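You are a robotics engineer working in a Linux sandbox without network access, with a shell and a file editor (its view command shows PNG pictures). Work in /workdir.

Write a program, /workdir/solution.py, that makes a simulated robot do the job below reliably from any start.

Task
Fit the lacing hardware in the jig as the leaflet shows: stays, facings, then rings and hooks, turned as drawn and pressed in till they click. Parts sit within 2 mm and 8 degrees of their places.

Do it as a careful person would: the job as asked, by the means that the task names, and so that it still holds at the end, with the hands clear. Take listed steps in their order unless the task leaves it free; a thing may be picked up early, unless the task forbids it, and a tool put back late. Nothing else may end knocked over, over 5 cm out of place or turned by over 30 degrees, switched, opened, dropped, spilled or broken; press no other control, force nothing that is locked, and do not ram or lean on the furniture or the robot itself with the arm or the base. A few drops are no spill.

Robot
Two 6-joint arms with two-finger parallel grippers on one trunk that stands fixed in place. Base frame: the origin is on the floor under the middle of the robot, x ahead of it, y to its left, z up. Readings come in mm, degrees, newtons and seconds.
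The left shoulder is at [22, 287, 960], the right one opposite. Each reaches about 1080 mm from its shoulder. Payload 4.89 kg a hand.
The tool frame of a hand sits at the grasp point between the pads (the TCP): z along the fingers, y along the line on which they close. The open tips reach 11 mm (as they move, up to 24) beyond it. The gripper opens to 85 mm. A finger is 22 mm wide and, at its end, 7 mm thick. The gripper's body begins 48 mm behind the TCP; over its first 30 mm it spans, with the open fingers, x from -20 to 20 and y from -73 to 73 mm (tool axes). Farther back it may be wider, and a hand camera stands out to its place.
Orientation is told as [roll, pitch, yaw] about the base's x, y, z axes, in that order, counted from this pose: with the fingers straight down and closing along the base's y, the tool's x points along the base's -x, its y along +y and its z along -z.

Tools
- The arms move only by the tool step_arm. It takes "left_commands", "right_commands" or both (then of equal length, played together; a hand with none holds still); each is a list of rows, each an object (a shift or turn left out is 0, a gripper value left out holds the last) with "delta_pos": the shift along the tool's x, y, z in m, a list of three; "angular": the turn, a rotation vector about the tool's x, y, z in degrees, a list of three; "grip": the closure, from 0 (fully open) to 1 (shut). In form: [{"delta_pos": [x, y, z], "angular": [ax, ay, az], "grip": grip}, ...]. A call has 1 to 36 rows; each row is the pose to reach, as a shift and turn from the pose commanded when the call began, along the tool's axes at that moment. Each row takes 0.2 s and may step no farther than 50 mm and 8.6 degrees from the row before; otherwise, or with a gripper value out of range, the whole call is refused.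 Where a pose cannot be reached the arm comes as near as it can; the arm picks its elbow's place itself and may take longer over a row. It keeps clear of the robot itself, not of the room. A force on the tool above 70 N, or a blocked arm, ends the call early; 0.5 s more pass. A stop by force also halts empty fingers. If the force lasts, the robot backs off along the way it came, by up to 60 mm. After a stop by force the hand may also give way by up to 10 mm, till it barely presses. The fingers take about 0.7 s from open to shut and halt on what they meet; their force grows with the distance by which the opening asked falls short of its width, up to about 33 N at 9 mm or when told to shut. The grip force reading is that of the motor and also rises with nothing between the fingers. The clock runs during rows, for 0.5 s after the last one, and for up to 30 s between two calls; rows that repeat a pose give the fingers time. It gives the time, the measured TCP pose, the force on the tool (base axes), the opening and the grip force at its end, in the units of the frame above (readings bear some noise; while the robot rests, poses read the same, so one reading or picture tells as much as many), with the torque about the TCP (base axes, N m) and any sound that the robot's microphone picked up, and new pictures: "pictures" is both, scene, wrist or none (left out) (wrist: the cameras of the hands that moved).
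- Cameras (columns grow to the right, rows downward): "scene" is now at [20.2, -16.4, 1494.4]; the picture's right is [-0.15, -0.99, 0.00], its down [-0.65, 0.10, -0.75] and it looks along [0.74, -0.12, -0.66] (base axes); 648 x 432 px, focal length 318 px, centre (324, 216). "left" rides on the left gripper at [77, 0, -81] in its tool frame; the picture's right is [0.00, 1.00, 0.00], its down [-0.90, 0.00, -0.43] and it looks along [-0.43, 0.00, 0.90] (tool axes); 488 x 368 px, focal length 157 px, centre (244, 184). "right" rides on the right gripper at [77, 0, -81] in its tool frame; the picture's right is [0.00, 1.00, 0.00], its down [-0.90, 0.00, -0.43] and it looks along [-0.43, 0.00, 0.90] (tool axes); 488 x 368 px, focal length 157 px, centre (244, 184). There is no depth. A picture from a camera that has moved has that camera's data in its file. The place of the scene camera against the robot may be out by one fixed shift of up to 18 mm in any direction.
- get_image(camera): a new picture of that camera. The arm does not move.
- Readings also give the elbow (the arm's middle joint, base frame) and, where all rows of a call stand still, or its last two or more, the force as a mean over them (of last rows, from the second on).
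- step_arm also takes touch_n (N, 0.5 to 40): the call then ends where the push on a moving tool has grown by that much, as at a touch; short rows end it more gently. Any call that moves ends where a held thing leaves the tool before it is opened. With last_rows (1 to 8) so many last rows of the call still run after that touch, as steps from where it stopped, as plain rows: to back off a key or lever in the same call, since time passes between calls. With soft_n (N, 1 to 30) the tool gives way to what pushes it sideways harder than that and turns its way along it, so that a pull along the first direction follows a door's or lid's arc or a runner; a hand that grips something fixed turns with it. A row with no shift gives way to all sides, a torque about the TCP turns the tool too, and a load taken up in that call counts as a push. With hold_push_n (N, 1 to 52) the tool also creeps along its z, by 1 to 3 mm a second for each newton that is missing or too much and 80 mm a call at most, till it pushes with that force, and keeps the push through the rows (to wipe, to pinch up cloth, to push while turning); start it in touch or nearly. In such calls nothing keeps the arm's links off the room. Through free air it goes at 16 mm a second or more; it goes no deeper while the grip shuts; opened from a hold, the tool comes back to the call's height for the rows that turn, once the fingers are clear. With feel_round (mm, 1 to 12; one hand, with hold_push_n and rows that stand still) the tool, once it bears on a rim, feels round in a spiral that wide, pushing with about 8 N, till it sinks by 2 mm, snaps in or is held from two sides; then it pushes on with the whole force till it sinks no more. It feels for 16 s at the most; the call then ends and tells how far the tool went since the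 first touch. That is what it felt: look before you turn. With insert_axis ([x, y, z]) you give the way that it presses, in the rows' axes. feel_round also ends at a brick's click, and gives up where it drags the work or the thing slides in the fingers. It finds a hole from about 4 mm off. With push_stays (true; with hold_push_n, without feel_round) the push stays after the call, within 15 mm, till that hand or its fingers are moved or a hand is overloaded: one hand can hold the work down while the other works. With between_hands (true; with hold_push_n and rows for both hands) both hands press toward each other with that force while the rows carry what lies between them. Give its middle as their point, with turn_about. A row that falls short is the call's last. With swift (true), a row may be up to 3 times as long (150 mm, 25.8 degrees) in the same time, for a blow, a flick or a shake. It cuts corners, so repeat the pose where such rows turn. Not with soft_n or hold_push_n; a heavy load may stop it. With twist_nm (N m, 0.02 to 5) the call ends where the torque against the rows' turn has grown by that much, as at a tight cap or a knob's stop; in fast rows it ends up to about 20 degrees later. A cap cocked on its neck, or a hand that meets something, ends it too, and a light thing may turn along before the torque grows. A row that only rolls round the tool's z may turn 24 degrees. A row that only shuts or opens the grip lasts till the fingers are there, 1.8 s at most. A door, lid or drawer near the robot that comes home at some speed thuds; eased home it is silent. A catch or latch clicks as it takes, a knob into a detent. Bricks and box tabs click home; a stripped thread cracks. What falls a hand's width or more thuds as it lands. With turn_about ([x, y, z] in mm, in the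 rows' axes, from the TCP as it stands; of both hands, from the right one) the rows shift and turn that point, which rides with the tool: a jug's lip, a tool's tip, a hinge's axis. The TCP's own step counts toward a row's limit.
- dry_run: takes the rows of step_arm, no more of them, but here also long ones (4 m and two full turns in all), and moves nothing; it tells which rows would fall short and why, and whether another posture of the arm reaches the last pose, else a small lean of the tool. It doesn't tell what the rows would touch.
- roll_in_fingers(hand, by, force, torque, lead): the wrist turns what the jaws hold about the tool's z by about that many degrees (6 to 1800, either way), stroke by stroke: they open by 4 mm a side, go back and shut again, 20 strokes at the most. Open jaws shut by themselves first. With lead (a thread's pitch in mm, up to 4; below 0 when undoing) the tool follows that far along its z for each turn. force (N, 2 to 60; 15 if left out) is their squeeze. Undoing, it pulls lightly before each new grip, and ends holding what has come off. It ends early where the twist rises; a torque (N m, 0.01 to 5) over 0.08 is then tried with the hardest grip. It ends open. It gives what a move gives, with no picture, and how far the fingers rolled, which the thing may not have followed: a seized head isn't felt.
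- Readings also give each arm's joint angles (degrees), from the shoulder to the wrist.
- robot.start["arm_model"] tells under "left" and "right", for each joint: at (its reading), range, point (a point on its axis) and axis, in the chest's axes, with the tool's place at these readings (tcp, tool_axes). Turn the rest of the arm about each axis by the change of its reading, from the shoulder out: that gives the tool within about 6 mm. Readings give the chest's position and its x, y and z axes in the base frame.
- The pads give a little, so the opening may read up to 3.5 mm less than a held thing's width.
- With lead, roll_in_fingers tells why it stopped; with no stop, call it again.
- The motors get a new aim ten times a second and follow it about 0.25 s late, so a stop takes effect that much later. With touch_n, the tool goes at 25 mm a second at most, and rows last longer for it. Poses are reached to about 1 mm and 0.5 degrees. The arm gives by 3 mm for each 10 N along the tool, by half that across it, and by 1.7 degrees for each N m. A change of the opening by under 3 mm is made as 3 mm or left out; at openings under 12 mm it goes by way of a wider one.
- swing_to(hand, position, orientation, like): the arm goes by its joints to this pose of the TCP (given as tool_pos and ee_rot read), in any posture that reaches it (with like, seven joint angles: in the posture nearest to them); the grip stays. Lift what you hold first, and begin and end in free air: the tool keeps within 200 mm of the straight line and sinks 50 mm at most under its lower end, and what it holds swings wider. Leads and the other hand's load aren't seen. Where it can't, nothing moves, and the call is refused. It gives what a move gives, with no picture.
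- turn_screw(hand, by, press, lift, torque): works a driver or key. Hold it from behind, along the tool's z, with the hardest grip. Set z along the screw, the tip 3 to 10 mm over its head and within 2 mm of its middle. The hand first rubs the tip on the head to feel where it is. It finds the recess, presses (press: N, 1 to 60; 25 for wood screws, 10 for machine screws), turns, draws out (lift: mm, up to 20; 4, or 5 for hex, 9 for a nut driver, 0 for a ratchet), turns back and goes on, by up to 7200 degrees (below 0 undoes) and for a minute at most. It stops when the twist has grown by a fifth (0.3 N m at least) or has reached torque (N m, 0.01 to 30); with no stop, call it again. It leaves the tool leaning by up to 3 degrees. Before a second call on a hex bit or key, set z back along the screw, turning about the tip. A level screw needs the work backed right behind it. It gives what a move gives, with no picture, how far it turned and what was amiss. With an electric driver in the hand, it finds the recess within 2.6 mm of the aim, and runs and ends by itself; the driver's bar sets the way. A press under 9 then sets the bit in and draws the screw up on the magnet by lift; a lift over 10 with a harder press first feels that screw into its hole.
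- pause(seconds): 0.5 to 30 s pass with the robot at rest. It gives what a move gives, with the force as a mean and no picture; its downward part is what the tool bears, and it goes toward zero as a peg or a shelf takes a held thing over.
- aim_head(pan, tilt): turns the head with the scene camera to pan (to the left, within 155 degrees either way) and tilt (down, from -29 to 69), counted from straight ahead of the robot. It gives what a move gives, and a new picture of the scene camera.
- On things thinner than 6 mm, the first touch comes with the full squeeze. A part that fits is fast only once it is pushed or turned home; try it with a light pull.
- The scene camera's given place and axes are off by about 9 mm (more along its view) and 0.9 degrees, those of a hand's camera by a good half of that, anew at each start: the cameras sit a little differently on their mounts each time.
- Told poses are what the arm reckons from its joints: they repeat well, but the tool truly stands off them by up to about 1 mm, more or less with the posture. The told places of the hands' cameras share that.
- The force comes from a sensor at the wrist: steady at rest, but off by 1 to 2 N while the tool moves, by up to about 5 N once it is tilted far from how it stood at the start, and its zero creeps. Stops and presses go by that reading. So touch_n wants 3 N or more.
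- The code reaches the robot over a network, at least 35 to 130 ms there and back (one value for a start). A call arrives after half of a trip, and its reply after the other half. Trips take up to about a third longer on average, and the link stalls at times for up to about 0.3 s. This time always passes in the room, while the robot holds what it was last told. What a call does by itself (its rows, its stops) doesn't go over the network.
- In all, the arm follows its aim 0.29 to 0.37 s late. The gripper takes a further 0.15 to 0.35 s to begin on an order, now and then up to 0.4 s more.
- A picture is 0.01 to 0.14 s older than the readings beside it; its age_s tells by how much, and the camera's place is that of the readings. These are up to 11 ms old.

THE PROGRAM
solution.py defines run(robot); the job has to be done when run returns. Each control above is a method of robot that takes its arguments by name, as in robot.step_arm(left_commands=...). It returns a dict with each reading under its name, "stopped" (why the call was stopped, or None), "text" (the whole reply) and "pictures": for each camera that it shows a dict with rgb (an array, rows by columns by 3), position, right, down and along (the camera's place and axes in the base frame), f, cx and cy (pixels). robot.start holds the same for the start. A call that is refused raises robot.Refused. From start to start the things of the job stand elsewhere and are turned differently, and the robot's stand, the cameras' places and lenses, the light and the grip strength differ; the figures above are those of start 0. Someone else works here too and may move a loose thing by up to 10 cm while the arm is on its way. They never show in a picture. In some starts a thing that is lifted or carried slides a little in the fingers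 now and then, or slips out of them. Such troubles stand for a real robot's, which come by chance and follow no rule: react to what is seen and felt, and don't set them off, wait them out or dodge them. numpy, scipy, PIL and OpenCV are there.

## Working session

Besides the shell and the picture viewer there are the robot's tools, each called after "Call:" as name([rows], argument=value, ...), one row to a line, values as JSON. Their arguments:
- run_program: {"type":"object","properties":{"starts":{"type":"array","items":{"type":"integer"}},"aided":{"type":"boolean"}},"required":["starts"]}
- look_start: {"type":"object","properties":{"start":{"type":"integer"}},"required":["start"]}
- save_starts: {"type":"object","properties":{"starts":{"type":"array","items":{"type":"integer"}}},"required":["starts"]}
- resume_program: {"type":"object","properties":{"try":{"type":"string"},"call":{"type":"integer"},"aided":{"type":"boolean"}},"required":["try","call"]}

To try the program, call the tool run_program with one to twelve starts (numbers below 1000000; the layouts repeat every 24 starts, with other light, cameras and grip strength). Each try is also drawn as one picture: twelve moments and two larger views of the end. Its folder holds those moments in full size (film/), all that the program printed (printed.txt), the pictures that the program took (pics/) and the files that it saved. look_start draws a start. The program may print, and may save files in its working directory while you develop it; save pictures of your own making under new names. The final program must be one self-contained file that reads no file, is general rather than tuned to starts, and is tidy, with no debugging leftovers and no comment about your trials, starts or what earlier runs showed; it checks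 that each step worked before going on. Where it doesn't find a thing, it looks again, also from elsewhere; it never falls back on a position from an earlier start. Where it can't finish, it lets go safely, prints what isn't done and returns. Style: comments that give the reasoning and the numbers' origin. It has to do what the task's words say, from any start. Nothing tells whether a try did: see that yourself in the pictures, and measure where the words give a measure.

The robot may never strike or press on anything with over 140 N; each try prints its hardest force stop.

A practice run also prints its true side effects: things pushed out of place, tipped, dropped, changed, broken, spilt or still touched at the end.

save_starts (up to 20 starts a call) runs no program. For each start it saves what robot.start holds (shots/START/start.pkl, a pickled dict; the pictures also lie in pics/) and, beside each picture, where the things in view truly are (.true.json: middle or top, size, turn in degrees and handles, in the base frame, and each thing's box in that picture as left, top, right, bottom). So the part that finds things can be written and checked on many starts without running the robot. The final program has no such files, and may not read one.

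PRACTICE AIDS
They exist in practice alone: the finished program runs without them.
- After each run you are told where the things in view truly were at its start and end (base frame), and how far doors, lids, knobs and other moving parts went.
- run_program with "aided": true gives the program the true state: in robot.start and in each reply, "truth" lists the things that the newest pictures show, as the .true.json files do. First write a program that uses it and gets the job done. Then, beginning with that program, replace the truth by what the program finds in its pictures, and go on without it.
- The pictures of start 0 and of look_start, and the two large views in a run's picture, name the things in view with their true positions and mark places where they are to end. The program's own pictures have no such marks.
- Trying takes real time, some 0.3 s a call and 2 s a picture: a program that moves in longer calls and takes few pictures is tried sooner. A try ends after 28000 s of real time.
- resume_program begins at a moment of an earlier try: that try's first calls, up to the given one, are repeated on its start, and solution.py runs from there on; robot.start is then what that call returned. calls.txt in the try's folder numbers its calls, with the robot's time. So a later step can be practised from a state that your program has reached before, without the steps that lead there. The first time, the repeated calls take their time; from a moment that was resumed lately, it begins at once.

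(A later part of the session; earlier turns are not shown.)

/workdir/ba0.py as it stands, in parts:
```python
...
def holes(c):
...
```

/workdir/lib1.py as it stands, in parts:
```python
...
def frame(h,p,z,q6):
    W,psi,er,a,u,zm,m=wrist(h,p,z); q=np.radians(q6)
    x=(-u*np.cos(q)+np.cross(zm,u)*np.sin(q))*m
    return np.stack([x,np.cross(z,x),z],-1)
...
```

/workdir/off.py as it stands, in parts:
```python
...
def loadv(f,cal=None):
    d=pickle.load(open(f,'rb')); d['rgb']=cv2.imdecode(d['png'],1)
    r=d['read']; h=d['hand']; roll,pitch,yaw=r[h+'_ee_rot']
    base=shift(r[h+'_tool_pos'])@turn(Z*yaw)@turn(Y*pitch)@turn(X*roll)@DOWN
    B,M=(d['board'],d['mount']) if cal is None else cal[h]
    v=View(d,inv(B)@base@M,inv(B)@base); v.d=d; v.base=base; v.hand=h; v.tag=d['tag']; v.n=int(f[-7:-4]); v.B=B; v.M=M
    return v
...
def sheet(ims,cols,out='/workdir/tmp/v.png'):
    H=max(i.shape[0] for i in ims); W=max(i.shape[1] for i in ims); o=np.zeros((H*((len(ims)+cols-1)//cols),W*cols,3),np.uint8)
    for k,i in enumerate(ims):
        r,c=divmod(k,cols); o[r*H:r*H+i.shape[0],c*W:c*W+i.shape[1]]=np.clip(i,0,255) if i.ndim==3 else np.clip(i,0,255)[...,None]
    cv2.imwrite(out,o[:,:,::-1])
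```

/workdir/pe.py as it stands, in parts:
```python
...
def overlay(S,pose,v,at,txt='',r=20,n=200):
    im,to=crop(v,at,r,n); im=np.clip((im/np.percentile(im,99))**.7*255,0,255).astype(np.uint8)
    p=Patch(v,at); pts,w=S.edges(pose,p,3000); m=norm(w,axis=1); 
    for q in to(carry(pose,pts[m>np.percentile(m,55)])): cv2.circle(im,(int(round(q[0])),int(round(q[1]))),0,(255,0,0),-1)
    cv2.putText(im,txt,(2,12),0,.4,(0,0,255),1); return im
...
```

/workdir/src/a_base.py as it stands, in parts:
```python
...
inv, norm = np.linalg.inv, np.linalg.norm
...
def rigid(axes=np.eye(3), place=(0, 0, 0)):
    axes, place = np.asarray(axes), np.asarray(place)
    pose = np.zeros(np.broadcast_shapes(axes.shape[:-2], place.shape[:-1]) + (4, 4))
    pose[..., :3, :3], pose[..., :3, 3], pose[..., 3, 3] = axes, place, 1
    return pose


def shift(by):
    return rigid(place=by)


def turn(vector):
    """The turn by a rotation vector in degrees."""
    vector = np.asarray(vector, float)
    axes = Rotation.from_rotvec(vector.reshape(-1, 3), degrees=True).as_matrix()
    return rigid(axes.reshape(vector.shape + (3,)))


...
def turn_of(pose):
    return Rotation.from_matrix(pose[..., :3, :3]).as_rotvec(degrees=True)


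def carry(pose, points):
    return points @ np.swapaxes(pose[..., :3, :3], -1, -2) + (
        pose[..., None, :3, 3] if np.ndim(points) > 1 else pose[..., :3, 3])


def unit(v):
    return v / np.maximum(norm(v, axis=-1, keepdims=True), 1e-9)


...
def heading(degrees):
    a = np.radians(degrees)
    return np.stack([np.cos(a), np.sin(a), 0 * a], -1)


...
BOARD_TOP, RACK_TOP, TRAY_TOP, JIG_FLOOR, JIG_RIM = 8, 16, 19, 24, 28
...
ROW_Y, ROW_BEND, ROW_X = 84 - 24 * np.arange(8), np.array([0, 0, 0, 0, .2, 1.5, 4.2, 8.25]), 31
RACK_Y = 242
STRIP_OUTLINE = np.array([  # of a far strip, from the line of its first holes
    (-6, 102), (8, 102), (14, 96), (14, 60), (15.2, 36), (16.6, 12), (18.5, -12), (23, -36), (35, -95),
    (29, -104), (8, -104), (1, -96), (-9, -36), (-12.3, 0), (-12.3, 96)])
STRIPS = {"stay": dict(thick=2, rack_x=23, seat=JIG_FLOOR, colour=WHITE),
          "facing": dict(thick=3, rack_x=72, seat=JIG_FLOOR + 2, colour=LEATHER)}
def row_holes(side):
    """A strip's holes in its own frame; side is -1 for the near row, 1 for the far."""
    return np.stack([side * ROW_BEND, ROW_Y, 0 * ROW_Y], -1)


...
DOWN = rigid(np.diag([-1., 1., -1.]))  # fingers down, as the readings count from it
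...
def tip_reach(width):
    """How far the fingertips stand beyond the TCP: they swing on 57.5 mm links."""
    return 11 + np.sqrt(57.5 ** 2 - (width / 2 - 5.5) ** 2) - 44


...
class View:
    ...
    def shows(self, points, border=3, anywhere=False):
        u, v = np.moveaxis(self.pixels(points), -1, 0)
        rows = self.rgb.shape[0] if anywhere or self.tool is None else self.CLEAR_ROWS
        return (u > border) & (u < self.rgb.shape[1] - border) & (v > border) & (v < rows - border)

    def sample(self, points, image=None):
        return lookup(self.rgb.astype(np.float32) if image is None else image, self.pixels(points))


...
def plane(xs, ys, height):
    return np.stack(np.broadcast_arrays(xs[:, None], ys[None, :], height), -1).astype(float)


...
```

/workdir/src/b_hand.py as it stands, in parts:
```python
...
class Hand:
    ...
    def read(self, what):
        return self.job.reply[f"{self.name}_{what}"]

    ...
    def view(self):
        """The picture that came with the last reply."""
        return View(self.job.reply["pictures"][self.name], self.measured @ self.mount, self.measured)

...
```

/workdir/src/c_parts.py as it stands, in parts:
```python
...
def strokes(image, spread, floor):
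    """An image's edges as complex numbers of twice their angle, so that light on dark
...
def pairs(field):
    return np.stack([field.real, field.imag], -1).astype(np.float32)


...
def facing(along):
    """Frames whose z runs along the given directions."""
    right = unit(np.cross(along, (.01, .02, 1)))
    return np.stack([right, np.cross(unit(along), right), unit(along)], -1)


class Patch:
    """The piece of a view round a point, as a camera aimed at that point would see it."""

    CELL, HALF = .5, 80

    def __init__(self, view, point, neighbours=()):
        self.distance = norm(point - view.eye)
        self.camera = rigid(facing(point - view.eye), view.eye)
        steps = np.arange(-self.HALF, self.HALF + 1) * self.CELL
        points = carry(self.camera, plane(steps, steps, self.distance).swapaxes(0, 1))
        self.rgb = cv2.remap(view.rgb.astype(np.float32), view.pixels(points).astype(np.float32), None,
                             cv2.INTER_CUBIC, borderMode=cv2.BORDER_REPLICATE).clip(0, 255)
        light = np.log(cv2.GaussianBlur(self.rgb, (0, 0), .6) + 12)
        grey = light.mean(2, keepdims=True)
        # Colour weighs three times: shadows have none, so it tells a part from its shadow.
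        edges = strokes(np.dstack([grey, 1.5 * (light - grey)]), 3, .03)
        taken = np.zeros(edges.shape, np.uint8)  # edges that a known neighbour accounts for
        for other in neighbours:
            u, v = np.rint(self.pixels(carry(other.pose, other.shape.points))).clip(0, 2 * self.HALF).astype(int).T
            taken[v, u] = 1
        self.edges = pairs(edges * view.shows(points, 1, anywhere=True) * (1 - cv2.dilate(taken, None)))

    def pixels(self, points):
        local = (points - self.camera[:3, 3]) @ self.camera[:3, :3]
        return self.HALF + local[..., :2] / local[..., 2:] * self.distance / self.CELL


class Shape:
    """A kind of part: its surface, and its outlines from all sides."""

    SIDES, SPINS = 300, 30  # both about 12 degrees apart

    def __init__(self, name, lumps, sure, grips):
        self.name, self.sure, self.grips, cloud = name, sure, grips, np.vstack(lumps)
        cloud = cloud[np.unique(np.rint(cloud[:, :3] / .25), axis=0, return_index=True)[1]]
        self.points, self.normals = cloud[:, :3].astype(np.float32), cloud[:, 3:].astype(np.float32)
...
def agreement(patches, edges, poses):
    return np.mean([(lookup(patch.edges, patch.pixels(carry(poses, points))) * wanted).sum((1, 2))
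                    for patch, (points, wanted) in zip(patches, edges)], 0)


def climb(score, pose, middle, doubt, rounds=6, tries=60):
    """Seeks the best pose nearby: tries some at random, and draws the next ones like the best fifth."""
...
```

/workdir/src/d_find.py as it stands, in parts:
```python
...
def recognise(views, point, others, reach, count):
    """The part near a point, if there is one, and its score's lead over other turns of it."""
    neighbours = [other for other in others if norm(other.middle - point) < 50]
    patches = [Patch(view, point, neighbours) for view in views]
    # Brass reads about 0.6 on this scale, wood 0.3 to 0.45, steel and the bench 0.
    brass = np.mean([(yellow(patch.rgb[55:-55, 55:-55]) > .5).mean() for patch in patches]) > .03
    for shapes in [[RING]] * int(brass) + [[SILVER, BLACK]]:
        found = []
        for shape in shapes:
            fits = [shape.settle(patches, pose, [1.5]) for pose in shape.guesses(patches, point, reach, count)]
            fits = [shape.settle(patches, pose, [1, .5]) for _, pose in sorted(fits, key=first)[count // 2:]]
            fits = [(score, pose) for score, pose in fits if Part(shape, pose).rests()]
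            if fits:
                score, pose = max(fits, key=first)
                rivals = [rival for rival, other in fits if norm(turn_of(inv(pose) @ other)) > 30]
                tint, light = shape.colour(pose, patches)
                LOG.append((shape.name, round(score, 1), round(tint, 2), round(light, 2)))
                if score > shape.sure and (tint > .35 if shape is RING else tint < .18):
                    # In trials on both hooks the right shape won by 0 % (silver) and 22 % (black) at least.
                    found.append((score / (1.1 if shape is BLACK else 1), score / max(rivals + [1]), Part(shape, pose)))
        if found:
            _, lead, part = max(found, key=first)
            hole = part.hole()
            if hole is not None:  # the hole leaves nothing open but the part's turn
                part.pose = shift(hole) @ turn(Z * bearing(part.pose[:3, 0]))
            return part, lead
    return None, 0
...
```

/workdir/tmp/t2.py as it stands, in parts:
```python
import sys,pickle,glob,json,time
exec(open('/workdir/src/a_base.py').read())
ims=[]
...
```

```bash
cd /workdir && cp -r src tmp/src_backup1 && python3 - <<'E'
import re
p='src/a_base.py'; s=open(p).read()
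a=s.index('STRIP_OUTLINE = np.array'); b=s.index('STRIPS = {')
s=s[:a]+'''STRIP_OUTLINE = np.array([  # of a far strip, from the line of its first holes
    (-6.5, 102.2), (8.5, 102.2), (14.2, 97), (14.5, 67), (15.3, 36), (17.1, 0), (20.3, -34), (27.2, -67),
    (34.6, -95.5), (29, -104.2), (7.5, -104.2), (-1.4, -95.5), (-6.7, -67), (-10.7, -34), (-12.1, 0), (-12.1, 97)])
'''+s[b:]
open(p,'w').write(s)
p='src/c_parts.py'; s=open(p).read()
a=s.index('class Patch:'); b=s.index('class Shape:')
s=s[:a]+'''class Patch:
    """A piece of a view, redrawn on the x-y plane of a frame, and its edges."""

    CELL, HALF = .5, 80  # mm a pixel, and pixels from the middle to the border

    def __init__(self, view, frame, neighbours=(), half=(HALF, HALF), cell=CELL, anywhere=True):
        self.camera, self.cell, half = rigid(frame[:3, :3], view.eye), cell, np.array(half, int)
        origin = carry(inv(self.camera), frame[:3, 3])
        self.distance, self.centre = origin[2], half - origin[:2] / cell
        points = carry(frame, plane(*(np.arange(-n, n + 1) * cell for n in half), 0).swapaxes(0, 1))
        self.rgb = cv2.remap(view.rgb.astype(np.float32), view.pixels(points).astype(np.float32), None,
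                             cv2.INTER_CUBIC, borderMode=cv2.BORDER_REPLICATE).clip(0, 255)
        light = np.log(cv2.GaussianBlur(self.rgb, (0, 0), .6) + 12)
        grey = light.mean(2, keepdims=True)
        # Colour weighs three times: shadows have none, so it tells a part from its shadow.
        edges = strokes(np.dstack([grey, 1.5 * (light - grey)]), 3, .03)
        taken = np.zeros(edges.shape, np.uint8)  # edges that a known neighbour accounts for
        for other in neighbours:
            u, v = np.rint(self.pixels(carry(other.pose, other.shape.points))).clip(0, 2 * half).astype(int).T
            taken[v, u] = 1
        self.edges = pairs(edges * view.shows(points, 1, anywhere) * (1 - cv2.dilate(taken, None)))

    def pixels(self, points):
        local = (points - self.camera[:3, 3]) @ self.camera[:3, :3]
        return self.centre + local[..., :2] / local[..., 2:] * self.distance / self.cell


def close_up(view, point, neighbours=()):
    """What a camera aimed straight at a point would see round it."""
    return Patch(view, rigid(facing(point - view.eye), point), neighbours)


'''+s[b:]
open(p,'w').write(s)
p='src/d_find.py'; s=open(p).read()
s=s.replace('Patch(view, point, neighbours)','close_up(view, point, neighbours)')
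s=s.replace('# In trials on both hooks the right shape won by 0 % (silver) and 22 % (black) at least.','# The larger shape has more edges to score with, so it must win by a tenth.')
open(p,'w').write(s)
p='pe.py'; s=open(p).read(); s=s.replace('Patch(v,at)','close_up(v,at)'); open(p,'w').write(s)
E
cat > src/d_strip.py <<'E'


# ------------------------------------------------------------------ stays and facings
# Strip frame: origin on the top face, amid the holes, on the line of the first four.

class Strip:
    def __init__(self, kind, side):
        self.kind, self.side, self.thick = kind, side, STRIPS[kind]["thick"]
        self.name = f"{'near' if side < 0 else 'far'} {kind}"
        self.pose = shift((side * STRIPS[kind]["rack_x"], RACK_Y, RACK_TOP + self.thick))
        self.seat = shift((side * ROW_X, 0, STRIPS[kind]["seat"] + self.thick))
        self.holes = row_holes(side)
        corners = np.c_[STRIP_OUTLINE * (side, 1), np.zeros(len(STRIP_OUTLINE))]
        sides = np.roll(corners, -1, 0) - corners
        outline = [(corner + way * share, np.cross(Z, unit(way))) for corner, way in zip(corners, sides)
                   for share in np.arange(1, norm(way), 2) / norm(way)]
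        rims = [(hole + 2.1 * way, way) for hole in self.holes for way in heading(np.arange(0, 360, 20))]
        self.rim, normals = np.array(outline + rims).swapaxes(0, 1)
        self.strokes = pairs((normals @ (1, 1j, 0)) ** 2) / len(normals)

    def edges_at(self, y):
        """The strip's two long edges at a place along it."""
        outer, inner = STRIP_OUTLINE[8:1:-1], STRIP_OUTLINE[11:]
        return np.array([(self.side * np.interp(y, edge[:, 1], edge[:, 0]), y, 0) for edge in (inner, outer)])

    def search(self, view, guesses, reach, cell):
        """The best match of outline and holes within reach (mm) of any of the guessed poses."""
        half = np.rint(np.array([40, 110]) / cell).astype(int)
        drawn = np.zeros((*(2 * half[::-1] + 1), 2), np.float32)
        u, v = (np.rint(self.rim[:, :2] / cell).astype(int) + half).T
        np.add.at(drawn, (v, u), self.strokes)
        drawn, margin, found = cv2.GaussianBlur(drawn, (0, 0), .7), int(reach / cell), []
        for guess in guesses:
            patch = Patch(view, guess, half=half + margin, cell=cell, anywhere=False)
            fit = cv2.matchTemplate(patch.edges, drawn, cv2.TM_CCORR)
            v, u = np.unravel_index(fit.argmax(), fit.shape)
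            pose = guess @ shift(cell * np.array([u - margin, v - margin, 0]))
            found.append((fit.max() * self.has_colour(view, pose), pose))
        return max(found, key=first)

    def has_colour(self, view, pose):
        """Red over green is about 0.35 on leather, 0.2 on wood and under 0.1 on a stay."""
        points = carry(pose, self.holes + (self.side * 7, 0, 0))
        red, green, _ = np.median(view.sample(points), 0) + 1
        return 1 - green / red > .24 if self.kind == "facing" else 1 - green / red < .14

    def settle(self, views, pose, doubt):
        """Moves a pose within its doubt to where the edges meet best; gives the score and the pose."""
        for cell, share in ((1.5, 1), (1, .5), (.5, .25), (.5, .12)):
            patches = [Patch(view, pose, half=(55 / cell, 125 / cell), cell=cell, anywhere=False) for view in views]
            edges = [(self.rim, self.strokes)] * len(views)
            pose = climb(lambda poses: agreement(patches, edges, poses), pose, np.zeros(3), share * np.array(doubt))
        shown = np.mean([view.shows(carry(pose, self.rim)) for view in views])
        return agreement(patches, edges, pose[None])[0] / max(shown, .4), pose

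    def miss(self):
        """How far the end holes lie from their places in the jig."""
        return carry(self.pose, self.holes[[0, -1]]) - carry(self.seat, self.holes[[0, -1]])
E
cat > tmp/st1.py <<'E'
from off import *
ims=[]
def ov(v,S,pose,txt):
    im=cv2.resize(v.rgb[:260,120:370],None,fx=2,fy=2,interpolation=cv2.INTER_CUBIC)
    for q in (v.pixels(carry(pose,S.rim[::2]))-(120,0)+.5)*2-.5: cv2.circle(im,(int(round(q[0])),int(round(q[1]))),0,(0,0,255),-1)
    cv2.putText(im,txt,(2,12),0,.45,(0,255,0),1); return im
for r in sys.argv[1:]:
  for i,(kind,side) in enumerate((k,s) for k in STRIPS for s in (-1,1)):
    S=Strip(kind,side); n=15+6*i
    try: V=[loadv(f'runs/010_start{r}/v{n+j:03d}.pkl') for j in range(6)]
    except Exception: continue
    t0=time.time()
    sc,p=S.search(V[0],S.pose@turn(np.arange(-9,10,3)[:,None]*Z),25,1.25); s2,p=S.settle(V[:1],p,(.1,.1,1,1,1,.3))
    print(r,S.name,'rack',round(sc,2),round(s2,2),np.r_[turn_of(inv(S.pose)@p),(inv(S.pose)@p)[:3,3]],round(time.time()-t0,1))
    o=Strip(kind,-side); print('    other side', round(o.search(V[0],S.pose@turn(np.arange(0,360,3)[:,None]*Z),20,2)[0],2), 'same',round(S.search(V[0],S.pose@turn(np.arange(0,360,3)[:,None]*Z),20,2)[0],2))
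    grasp=shift((side*1.3,32,-S.thick-(1.0 if kind=='stay' else .5)+tip_reach(28)))@turn(Z*90)@DOWN
    for j in (1,2,3):
        v=V[j]; g=v.tool@inv(grasp)
        sc,p=S.search(v,g@turn(np.arange(-4,5,2)[:,None]*Z),18,1.25); s2,p=S.settle([v],p,(.7,.3,1,1,1,.7))
        d=inv(g)@p; print('    held',round(sc,2),round(s2,2),turn_of(d),d[:3,3], 'toe x',carry(d,np.array([0,32.,0]))[0].round(2))
        if j==2: ims.append(ov(v,S,p,f'{r} {S.name} held'))
    sc,p=S.search(V[5],S.seat@turn(np.arange(-9,10,3)[:,None]*Z),25,1.25); s2,S.pose=S.settle(V[4:6],p,(1,1.5,1,1,1,1.5))
    print('    laid',round(sc,2),round(s2,2),turn_of(S.pose),S.miss().ravel(),[(o['yaw'],o['tilt']) for o in V[5].d['read'].get('truth',[]) if kind in o['name'] and norm(carry(inv(V[5].B),np.array(o['centre'],float))-S.seat[:3,3])<30])
    ims.append(ov(V[5],S,S.pose,f'{r} {S.name} laid'))
sheet(ims[:16],4)
E
PYTHONPATH=$PYTHONPATH:. python3 tmp/st1.py 0 3 2 4
```

```text
0 near stay rack 1.1 1.63 [ 0.04  0.02 -0.06  0.21  0.12  0.32] 0.1
    other side 0.56 same 0.89
    held 0.77 1.94 [0.3  0.32 0.86] [ 0.82 -9.1   0.55] toe x 0.35
    held 0.51 1.43 [-0.15  0.08  0.98] [ 0.84 -9.01  0.19] toe x 0.29
    held 0.39 1.13 [-1.26  0.23  1.04] [ 0.85 -8.81  1.39] toe x 0.27
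    laid 0.44 1.03 [-2.19 -0.43  0.72] [-0.99 -8.71 -0.34  1.1  -8.68  6.03] [(-89.0, 2)]
0 far stay rack 1.08 1.6 [ 0.01 -0.01  0.01  0.07  0.22  0.36] 0.1
    other side 0.56 same 0.88
    held 0.72 1.89 [-0.22 -0.06 -1.17] [-1.22 -0.2   0.17] toe x -0.57
    held 0.54 1.46 [-0.05 -0.25 -1.06] [-1.2  -0.16  0.09] toe x -0.61
    held 0.54 1.54 [ 0.02  0.11 -1.01] [-1.19 -0.28 -0.  ] toe x -0.63
    laid 0.77 1.4 [-0.36 -0.19  0.05] [ 0.05 -0.2  -0.34  0.18 -0.19  0.75] [(90.0, 0)]
0 near facing rack 0.65 1.21 [ 0.23 -0.09 -0.07  0.14  0.51 -0.14] 0.2
    other side 0.32 same 0.49
    held 0.48 1.14 [-0.22 -0.06  1.33] [ 0.91 -2.29  0.19] toe x 0.16
    held 0.59 1.4 [ 0.45 -0.17  1.09] [ 0.88 -2.24 -1.36] toe x 0.27
    held 0.63 1.45 [-1.27  0.05  1.07] [ 0.87 -2.17 -0.69] toe x 0.27
    laid 0.83 1.4 [-0.99 -0.61  0.1 ] [ 0.12  0.18 -0.88  0.41  0.19  1.93] [(-90.0, 2)]
0 far facing rack 0.67 1.2 [ 0.13  0.1  -0.04  0.26 -0.2   0.09] 0.2
    other side 0.32 same 0.47
    held 0.49 1.23 [ 0.73 -0.13 -1.07] [-1.09 -0.06 -0.07] toe x -0.49
    held 0.62 1.46 [ 0.66  0.04 -0.88] [-1.25  0.16 -0.71] toe x -0.76
    held 0.63 1.31 [ 1.16  0.26 -0.96] [-1.19  0.13 -0.75] toe x -0.65
    laid 0.86 1.29 [-0.36  1.82 -0.02] [-0.55  0.13 -0.46 -0.61  0.13  0.34] [(90.0, 0)]
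3 near stay rack 1.05 1.55 [0.02 0.01 0.01 0.03 0.21 0.25] 0.1
    other side 0.57 same 0.85
    held 0.69 1.81 [-0.46  0.27  1.09] [ 0.82 -6.62  0.28] toe x 0.21
    held 0.48 1.44 [-0.31  0.34  1.22] [ 0.84 -6.64  0.11] toe x 0.16
    held 0.38 0.83 [-1.66 -0.5   3.68] [ 0.66 17.52 -0.17] toe x -1.39
    laid 0.44 1.14 [-1.55  1.13  0.83] [-0.59 -6.53  0.71  1.9  -6.57  5.39] [(-89.0, 2)]
3 far stay rack 1.04 1.57 [ 0.12  0.07  0.02 -0.1   0.08  0.25] 0.1
    other side 0.56 same 0.83
    held 0.68 1.81 [-0.18  0.24 -0.86] [-1.1  -6.26  0.59] toe x -0.62
    held 0.44 1.19 [-0.79 -0.12 -0.87] [-1.11 -6.2   0.23] toe x -0.62
    held 0.47 1.42 [-0.45 -0.07 -0.75] [-1.14 -6.32  0.47] toe x -0.72
    laid 0.6 1.19 [-0.7  -1.38  0.68] [-0.07  0.39  0.32  1.88  0.51  2.58] [(91.0, 6)]
3 near facing rack 0.65 1.17 [ 0.11 -0.04  0.05  0.13  0.11 -0.28] 0.1
    other side 0.33 same 0.47
    held 0.5 1.29 [ 0.7  -0.12 -0.02] [ 0.24 -0.16  0.2 ] toe x 0.25
    held 0.53 1.39 [ 0.05 -0.2   0.2 ] [ 0.39 -0.1  -1.09] toe x 0.28
    held 0.54 1.41 [ 0.12 -0.05  0.25] [ 0.49 -0.17 -0.91] toe x 0.35
    laid 0.72 1.36 [-1.8  -0.11  0.23] [-0.55 -0.05 -2.29  0.12 -0.    2.97] [(-90.0, 2)]
3 far facing rack 0.63 1.15 [ 0.09 -0.01 -0.02 -0.01  0.14 -0.17] 0.1
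    other side 0.32 same 0.45
    held 0.45 1.27 [ 0.32 -0.04 -1.22] [-1.25 -5.86 -0.01] toe x -0.57
    held 0.51 1.36 [ 1.34 -0.13 -1.11] [-1.27 -5.73 -0.21] toe x -0.65
    held 0.52 1.3 [ 0.48  0.29 -1.17] [-1.23 -5.46 -0.5 ] toe x -0.58
    laid 0.72 1.16 [-0.31 -2.62 -0.55] [ 1.32 -2.3  -0.01 -0.31 -2.37  1.25] [(90.0, 5)]
2 near stay rack 0.98 1.47 [-0.13 -0.03 -0.1  -0.76 -0.37  0.35] 0.2
    other side 0.55 same 0.82
    held 0.72 1.75 [-0.42  0.37  0.97] [ 1.23 -4.47  0.43] toe x 0.69
    held 0.57 1.39 [-0.27  0.05  0.99] [ 1.24 -4.49  0.61] toe x 0.69
    held 0.56 1.53 [-0.31  0.11  0.96] [ 1.22 -4.47  0.26] toe x 0.69
    laid 0.73 1.39 [-0.21  1.04  0.15] [-0.08  0.39  0.25  0.36  0.37  1.  ] [(-90.0, 0)]
2 far stay rack 1.0 1.49 [ 0.07  0.03  0.   -0.5   0.09  0.21] 0.1
    other side 0.53 same 0.82
    held 0.71 1.81 [-0.31 -0.11 -0.5 ] [-0.52  0.45  0.74] toe x -0.24
    held 0.57 1.46 [-0.26 -0.05 -0.52] [-0.57  0.52  0.74] toe x -0.28
    held 0.57 1.45 [-0.09 -0.18 -0.59] [-0.58  0.42  0.7 ] toe x -0.25
    laid 0.57 1.21 [-0.4   3.15 -0.08] [-0.55  1.32  3.28 -0.78  1.31  4.  ] [(90.0, 6)]
2 near facing rack 0.61 1.12 [ 0.12  0.03 -0.04 -0.45 -0.33 -0.21] 0.1
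    other side 0.31 same 0.45
    held 0.5 1.24 [ 1.28 -0.06  0.46] [ 0.96  0.11 -0.02] toe x 0.71
    held 0.69 1.52 [ 0.18 -0.08  0.61] [0.93 0.1  0.06] toe x 0.59
    held 0.61 1.32 [0.82 0.24 0.37] [ 1.07  0.17 -0.2 ] toe x 0.86
    laid 0.76 1.14 [-0.44  0.61 -0.48] [ 0.03  1.43  0.26 -1.36  1.51  1.63] [(-90.0, 2)]
2 far facing rack 0.54 1.06 [ 0.25  0.06 -0.08 -0.54  0.58  0.06] 0.2
    other side 0.32 same 0.41
    held 0.54 1.37 [ 0.79  0.06 -1.01] [-0.63 -1.01  0.17] toe x -0.06
    held 0.56 1.23 [ 0.58  0.   -0.93] [-0.91 -0.55 -0.57] toe x -0.39
    held 0.63 1.37 [ 0.88  0.11 -1.21] [-0.98 -0.8  -0.32] toe x -0.3
    laid 0.72 1.13 [-0.52  2.06 -0.37] [ 0.95  1.    2.12 -0.12  0.96  3.37] [(90.0, 6)]
4 near stay rack 0.91 1.31 [-0.03  0.06 -0.08 -0.53  0.1   0.13] 0.1
    other side 0.56 same 0.83
    held 0.78 1.63 [0.07 0.08 0.7 ] [  0.69 -13.36   0.44] toe x 0.3
    held 0.55 1.26 [-0.08  0.13  0.82] [  0.73 -13.33   0.25] toe x 0.28
    held 0.42 1.11 [-1.57 -0.1   0.78] [  0.81 -13.31   1.49] toe x 0.38
    laid 0.41 0.98 [-1.69  0.4   0.73] [  0.04 -13.58   0.83   2.21 -13.6    5.83] [(-89.0, 2)]
4 far stay rack 0.97 1.33 [-0.01 -0.    0.05 -0.42 -0.02  0.21] 0.2
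    other side 0.52 same 0.82
    held 0.71 1.59 [-0.37 -0.1  -1.1 ] [-1.18 -5.54  0.58] toe x -0.56
    held 0.55 1.3 [-0.41 -0.02 -1.06] [-1.23 -5.54  0.44] toe x -0.63
    held 0.53 1.29 [-0.46  0.02 -1.04] [-1.22 -5.55  0.3 ] toe x -0.64
    laid 0.72 1.17 [-0.38  0.17 -0.01] [-0.11 -0.05 -0.11 -0.13 -0.05  0.99] [(90.0, 0)]
```

View /workdir/tmp/v.png

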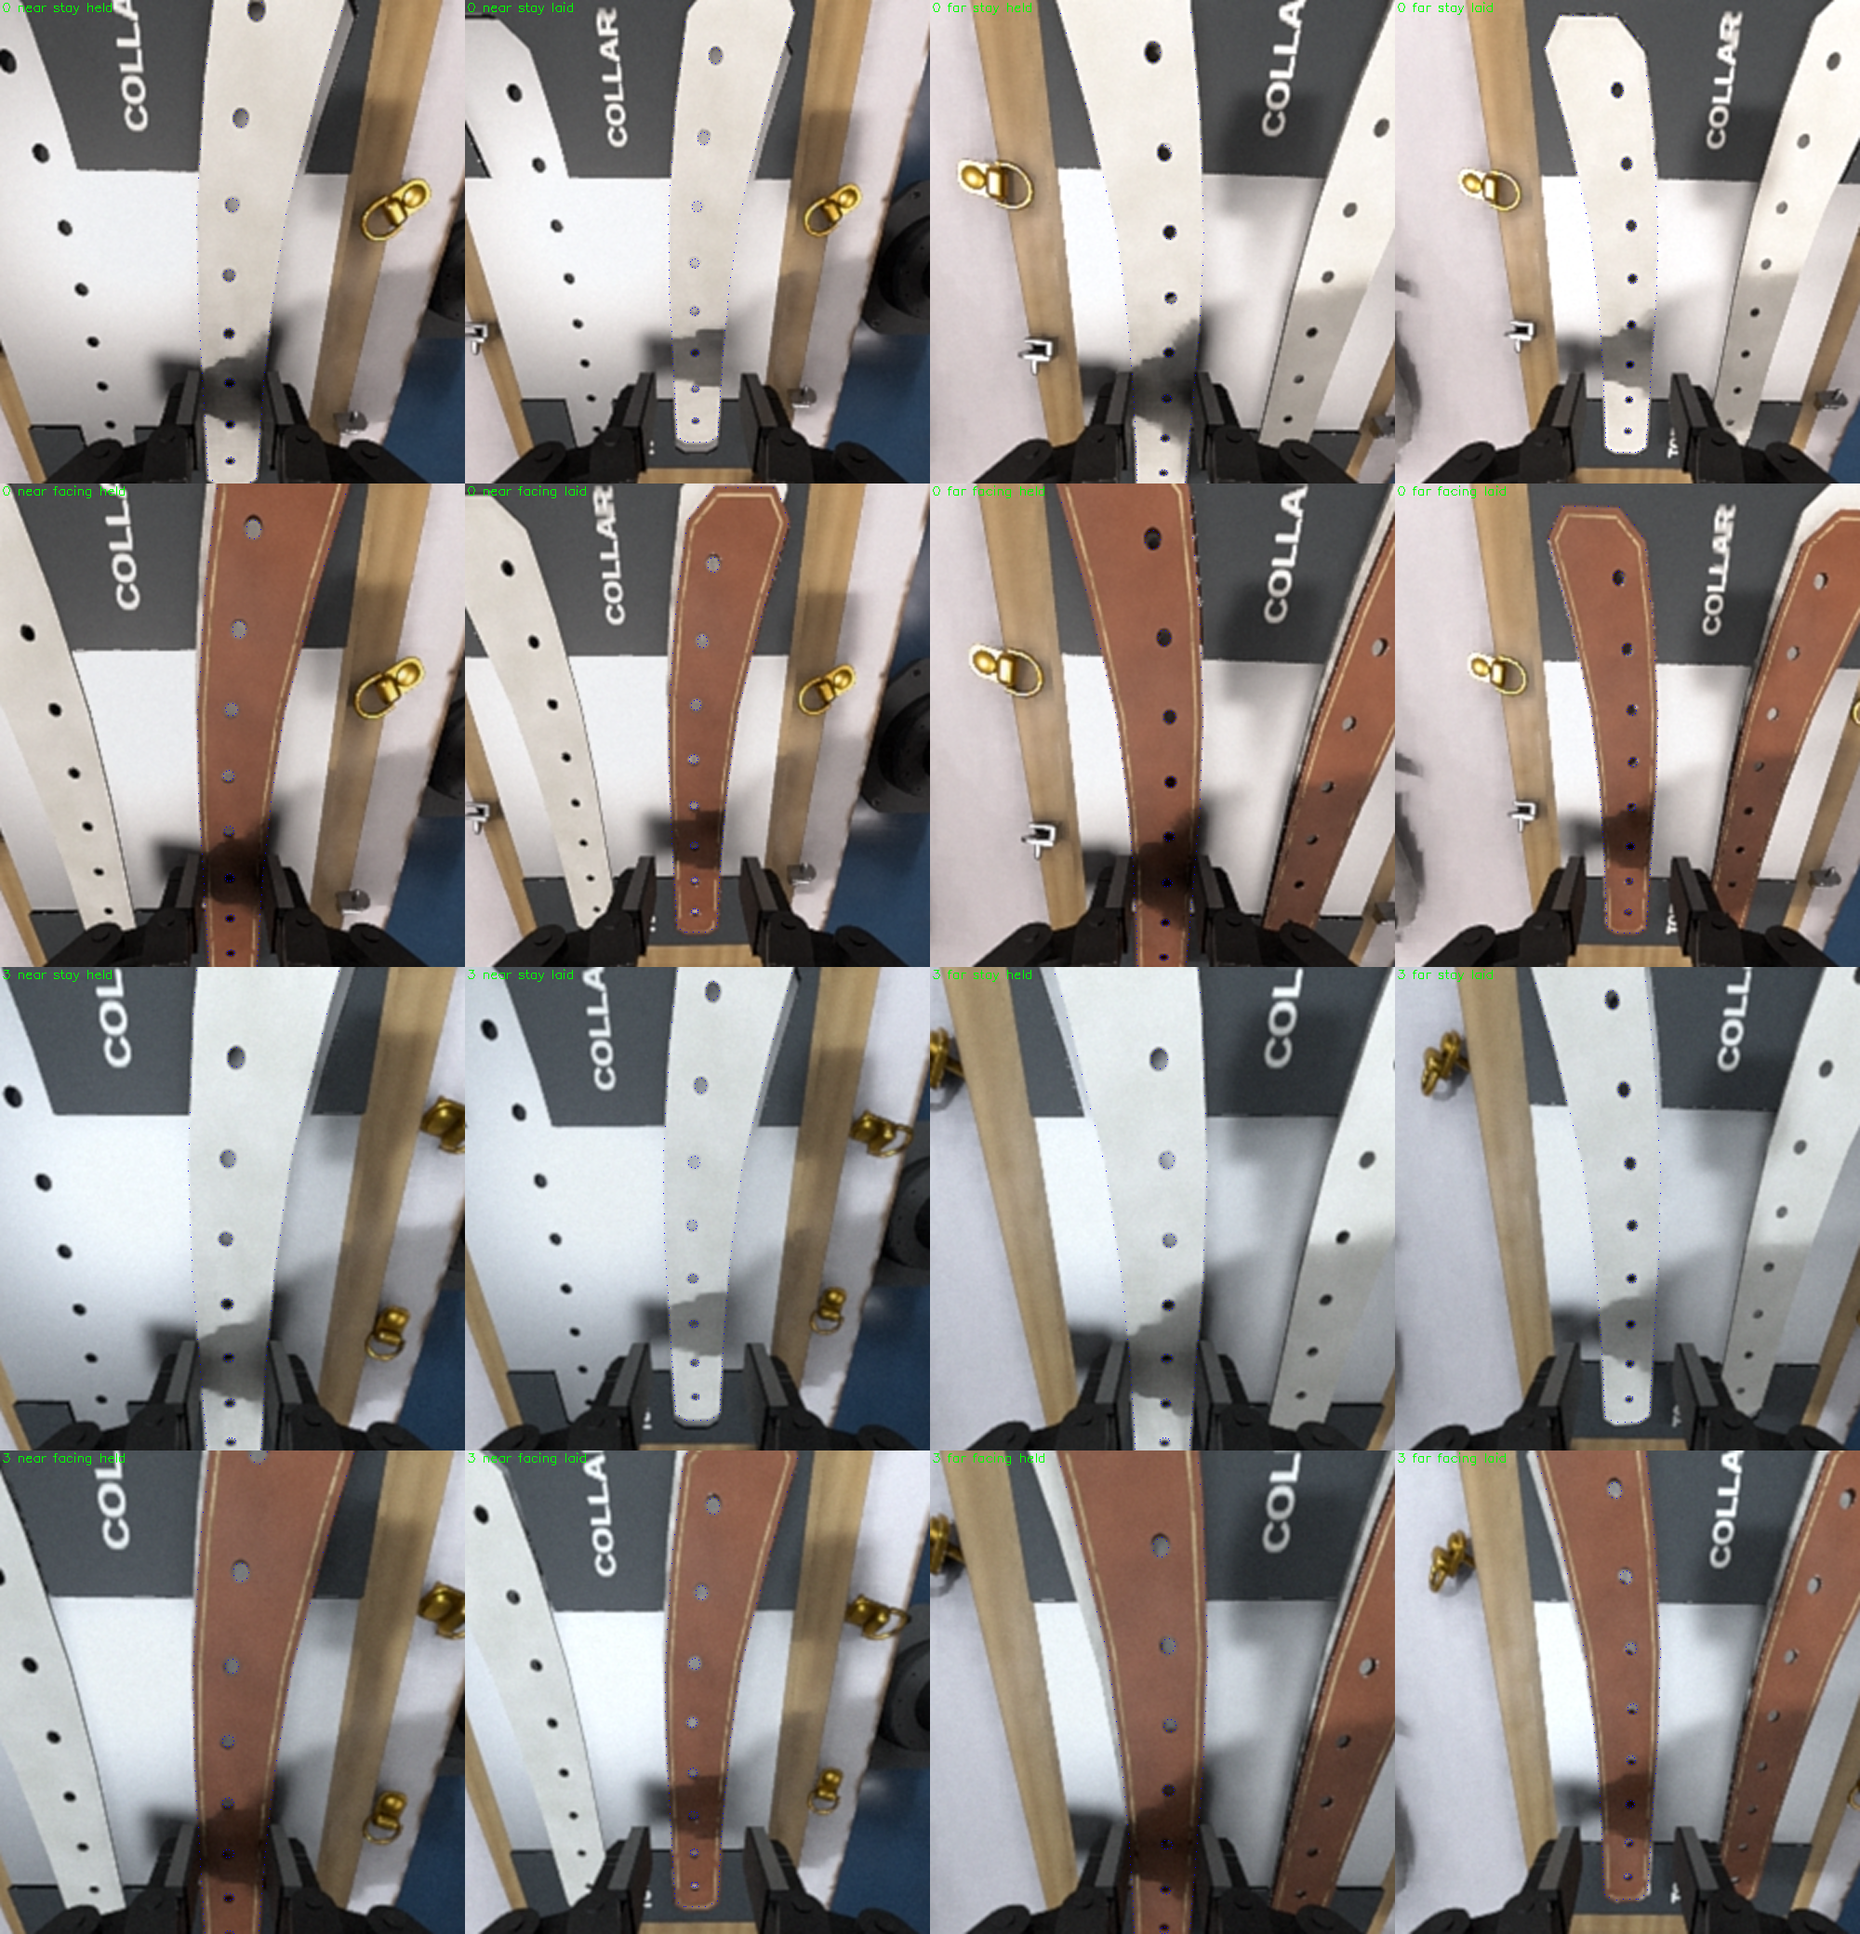

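```bash
cd /workdir && sed -i 's/, anywhere=False)$/)/; s/, cell=cell, anywhere=False) for view/, cell=cell) for view/' src/d_strip.py && python3 - <<'E'
p='/workdir/src/d_strip.py'; s=open(p).read()
s=s.replace('view.shows(carry(pose, self.rim))','view.shows(carry(pose, self.rim), anywhere=True)')
open(p,'w').write(s)
E
grep -n anywhere src/d_strip.py; PYTHONPATH=$PYTHONPATH:. python3 tmp/st1.py 0 3 2 4 | cut -c1-130
```

```text
53:        shown = np.mean([view.shows(carry(pose, self.rim), anywhere=True) for view in views])
0 near stay rack 1.5 1.47 [ 0.02  0.06 -0.05  0.21  0.1   0.33] 0.2
    other side 0.73 same 1.2
    held 0.93 1.42 [0.13 0.14 0.86] [ 0.83 -9.07  0.48] toe x 0.35
    held 0.73 1.32 [0.32 0.15 0.93] [ 0.9  -9.15  0.4 ] toe x 0.38
    held 0.6 1.1 [-1.07  0.14  0.96] [ 0.9 -8.9  1.1] toe x 0.37
    laid 0.7 1.06 [-1.47  0.13  0.64] [-0.82 -8.84  0.74  1.07 -8.87  5.08] [(-89.0, 2)]
0 far stay rack 1.47 1.45 [ 0.03 -0.01 -0.03  0.11  0.24  0.5 ] 0.1
    other side 0.72 same 1.18
    held 0.95 1.43 [-0.07  0.   -1.16] [-1.2  -0.21  0.24] toe x -0.56
    held 0.8 1.32 [ 0.25  0.07 -1.1 ] [-1.13 -0.27  0.19] toe x -0.51
    held 0.84 1.37 [ 0.44 -0.21 -1.06] [-1.14 -0.35  0.11] toe x -0.55
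    laid 1.21 1.28 [ 0.17 -0.39  0.  ] [ 0.16 -0.29  0.77  0.17 -0.29  0.34] [(90.0, 0)]
0 near facing rack 0.91 1.13 [-0.04 -0.11 -0.05  0.13  0.58 -0.33] 0.2
    other side 0.42 same 0.67
    held 0.66 1.06 [-1.32 -0.29  1.25] [ 0.99 -1.99 -0.73] toe x 0.29
    held 0.88 1.23 [ 0.49 -0.11  1.07] [ 0.91 -2.18 -1.11] toe x 0.31
    held 0.8 1.23 [-1.69 -0.03  1.06] [ 0.87 -2.09 -1.16] toe x 0.28
    laid 1.18 1.21 [-1.05 -0.69  0.18] [-0.05  0.22 -0.93  0.46  0.23  2.04] [(-90.0, 2)]
0 far facing rack 0.9 1.12 [-0.1  -0.01 -0.06  0.27 -0.15 -0.22] 0.1
    other side 0.46 same 0.65
    held 0.65 1.09 [-0.54 -0.29 -1.07] [-1.11  0.16 -1.22] toe x -0.52
    held 0.93 1.27 [ 0.48  0.05 -1.  ] [-1.14  0.2  -0.76] toe x -0.58
    held 0.91 1.2 [ 0.58  0.03 -1.03] [-1.12  0.29 -1.01] toe x -0.55
    laid 1.2 1.13 [ 0.11  2.39 -0.15] [-0.24 -0.    0.58 -0.7  -0.02 -0.06] [(90.0, 0)]
3 near stay rack 1.47 1.39 [0.01 0.04 0.02 0.02 0.19 0.2 ] 0.2
    other side 0.75 same 1.18
    held 0.82 1.31 [0.17 0.35 1.04] [ 0.84 -6.72  0.6 ] toe x 0.26
    held 0.83 1.33 [0.43 0.2  1.1 ] [ 0.93 -6.83  0.49] toe x 0.31
    held 0.66 1.14 [-1.39 -0.14  0.88] [ 0.79 -6.72  1.39] toe x 0.31
    laid 0.7 1.13 [-1.49  0.31  0.82] [-0.56 -6.56  0.78  1.84 -6.6   5.18] [(-89.0, 2)]
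3 far stay rack 1.45 1.4 [-0.03  0.04 -0.03 -0.05  0.1   0.13] 0.1
    other side 0.73 same 1.17
    held 0.82 1.35 [ 0.11  0.14 -0.92] [-1.06 -6.34  0.53] toe x -0.55
    held 0.76 1.19 [ 0.37 -0.01 -0.91] [-1.08 -6.42  0.55] toe x -0.57
    held 0.79 1.32 [ 0.09 -0.25 -0.86] [-1.05 -6.39  0.57] toe x -0.57
    laid 0.86 1.19 [ 0.02 -3.1   0.65] [-0.04  0.29  1.63  1.85  0.4   2.08] [(91.0, 6)]
3 near facing rack 0.87 1.06 [-0.12 -0.12  0.1   0.09  0.13 -0.53] 0.1
    other side 0.45 same 0.62
    held 0.78 1.04 [ 0.13 -0.16 -0.12] [ 0.34 -0.03 -0.44] toe x 0.41
    held 0.95 1.19 [ 0.61 -0.45  0.14] [ 0.43 -0.16 -0.4 ] toe x 0.35
    held 0.89 1.12 [ 0.81 -0.16  0.22] [ 0.49 -0.35 -0.43] toe x 0.36
    laid 1.04 1.17 [-1.2   0.48  0.25] [-0.62 -0.11 -1.    0.14 -0.11  2.59] [(-90.0, 2)]
3 far facing rack 0.86 1.02 [-0.04 -0.08 -0.03 -0.01  0.19 -0.35] 0.2
    other side 0.46 same 0.63
    held 0.65 1.1 [-0.42 -0.36 -1.18] [-1.28 -5.8  -0.78] toe x -0.62
    held 0.82 1.14 [ 0.54 -0.41 -1.18] [-1.26 -5.73 -0.58] toe x -0.6
    held 0.81 1.13 [ 0.26 -0.05 -1.15] [-1.26 -5.43 -0.56] toe x -0.62
    laid 0.94 1.02 [ 0.81 -3.11 -0.35] [ 0.88 -2.74  2.26 -0.09 -2.77  0.29] [(90.0, 5)]
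2 near stay rack 1.34 1.31 [-0.15  0.05 -0.07 -0.77 -0.37  0.35] 0.2
    other side 0.69 same 1.1
    held 0.86 1.32 [0.18 0.2  0.88] [ 1.32 -4.53  1.05] toe x 0.83
    held 0.77 1.25 [0.28 0.6  0.91] [ 1.33 -4.59  0.92] toe x 0.82
    held 0.81 1.33 [0.38 0.19 0.89] [ 1.29 -4.58  0.76] toe x 0.79
    laid 1.11 1.25 [0.01 1.12 0.14] [-0.06  0.33  0.74  0.36  0.31  0.86] [(-90.0, 0)]
2 far stay rack 1.37 1.31 [-0.08 -0.02 -0.04 -0.45  0.1   0.15] 0.1
    other side 0.66 same 1.11
    held 0.84 1.32 [ 0.07  0.07 -0.59] [-0.43  0.41  1.04] toe x -0.1
    held 0.88 1.25 [ 0.36  0.16 -0.6 ] [-0.45  0.34  1.03] toe x -0.12
    held 0.81 1.25 [ 0.4   0.31 -0.66] [-0.47  0.31  1.03] toe x -0.1
    laid 0.74 1.15 [ 0.44  2.91 -0.19] [-0.22  1.13  5.32 -0.83  1.11  3.62] [(90.0, 6)]
2 near facing rack 0.77 1.0 [-0.06 -0.05 -0.   -0.48 -0.31 -0.45] 0.2
    other side 0.44 same 0.57
    held 0.78 1.01 [ 0.28 -0.36  0.42] [ 1.04  0.4  -0.61] toe x 0.81
    held 1.07 1.24 [ 0.23 -0.13  0.46] [1.05 0.09 0.03] toe x 0.79
    held 0.99 1.14 [ 0.34 -0.19  0.41] [ 1.06  0.21 -0.2 ] toe x 0.83
    laid 1.04 1.05 [ 0.58  2.4  -0.45] [-0.02  1.38  2.26 -1.37  1.46  0.93] [(-90.0, 2)]
2 far facing rack 0.77 0.97 [-0.05 -0.04 -0.09 -0.55  0.63 -0.26] 0.1
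    other side 0.46 same 0.57
    held 0.77 1.11 [-0.28 -0.27 -1.03] [-0.62 -0.87 -0.91] toe x -0.04
    held 0.9 1.01 [ 0.58  0.05 -1.02] [-0.83 -0.46 -0.49] toe x -0.26
    held 0.89 1.11 [ 0.58 -0.37 -1.39] [-0.87 -0.78 -0.48] toe x -0.09
    laid 0.9 1.01 [ 0.38  2.03 -0.4 ] [ 1.05  0.93  4.42 -0.16  0.88  3.05] [(90.0, 6)]
4 near stay rack 1.3 1.19 [ 0.03  0.08 -0.06 -0.53  0.15  0.5 ] 0.1
    other side 0.75 same 1.15
    held 0.93 1.23 [0.11 0.07 0.64] [  0.74 -13.36   0.47] toe x 0.38
    held 0.76 1.11 [0.18 0.14 0.74] [  0.79 -13.38   0.32] toe x 0.38
    held 0.63 1.0 [-1.34  0.36  0.75] [  0.83 -13.34   1.37] toe x 0.41
    laid 0.61 0.95 [-1.48  0.51  0.73] [  0.04 -13.65   0.98   2.2  -13.68   5.37] [(-89.0, 2)]
4 far stay rack 1.36 1.19 [ 0.   -0.01  0.03 -0.42 -0.    0.5 ] 0.2
    other side 0.69 same 1.14
    held 0.84 1.15 [-0.14  0.17 -1.19] [-1.08 -5.6   0.75] toe x -0.42
    held 0.78 1.15 [ 0.12 -0.15 -1.12] [-1.14 -5.67  0.61] toe x -0.52
    held 0.78 1.14 [ 0.21 -0.07 -1.11] [-1.11 -5.68  0.54] toe x -0.49
    laid 1.1 1.08 [ 0.21 -0.91 -0.08] [ 0.08 -0.15  1.   -0.16 -0.16  0.51] [(90.0, 0)]
```

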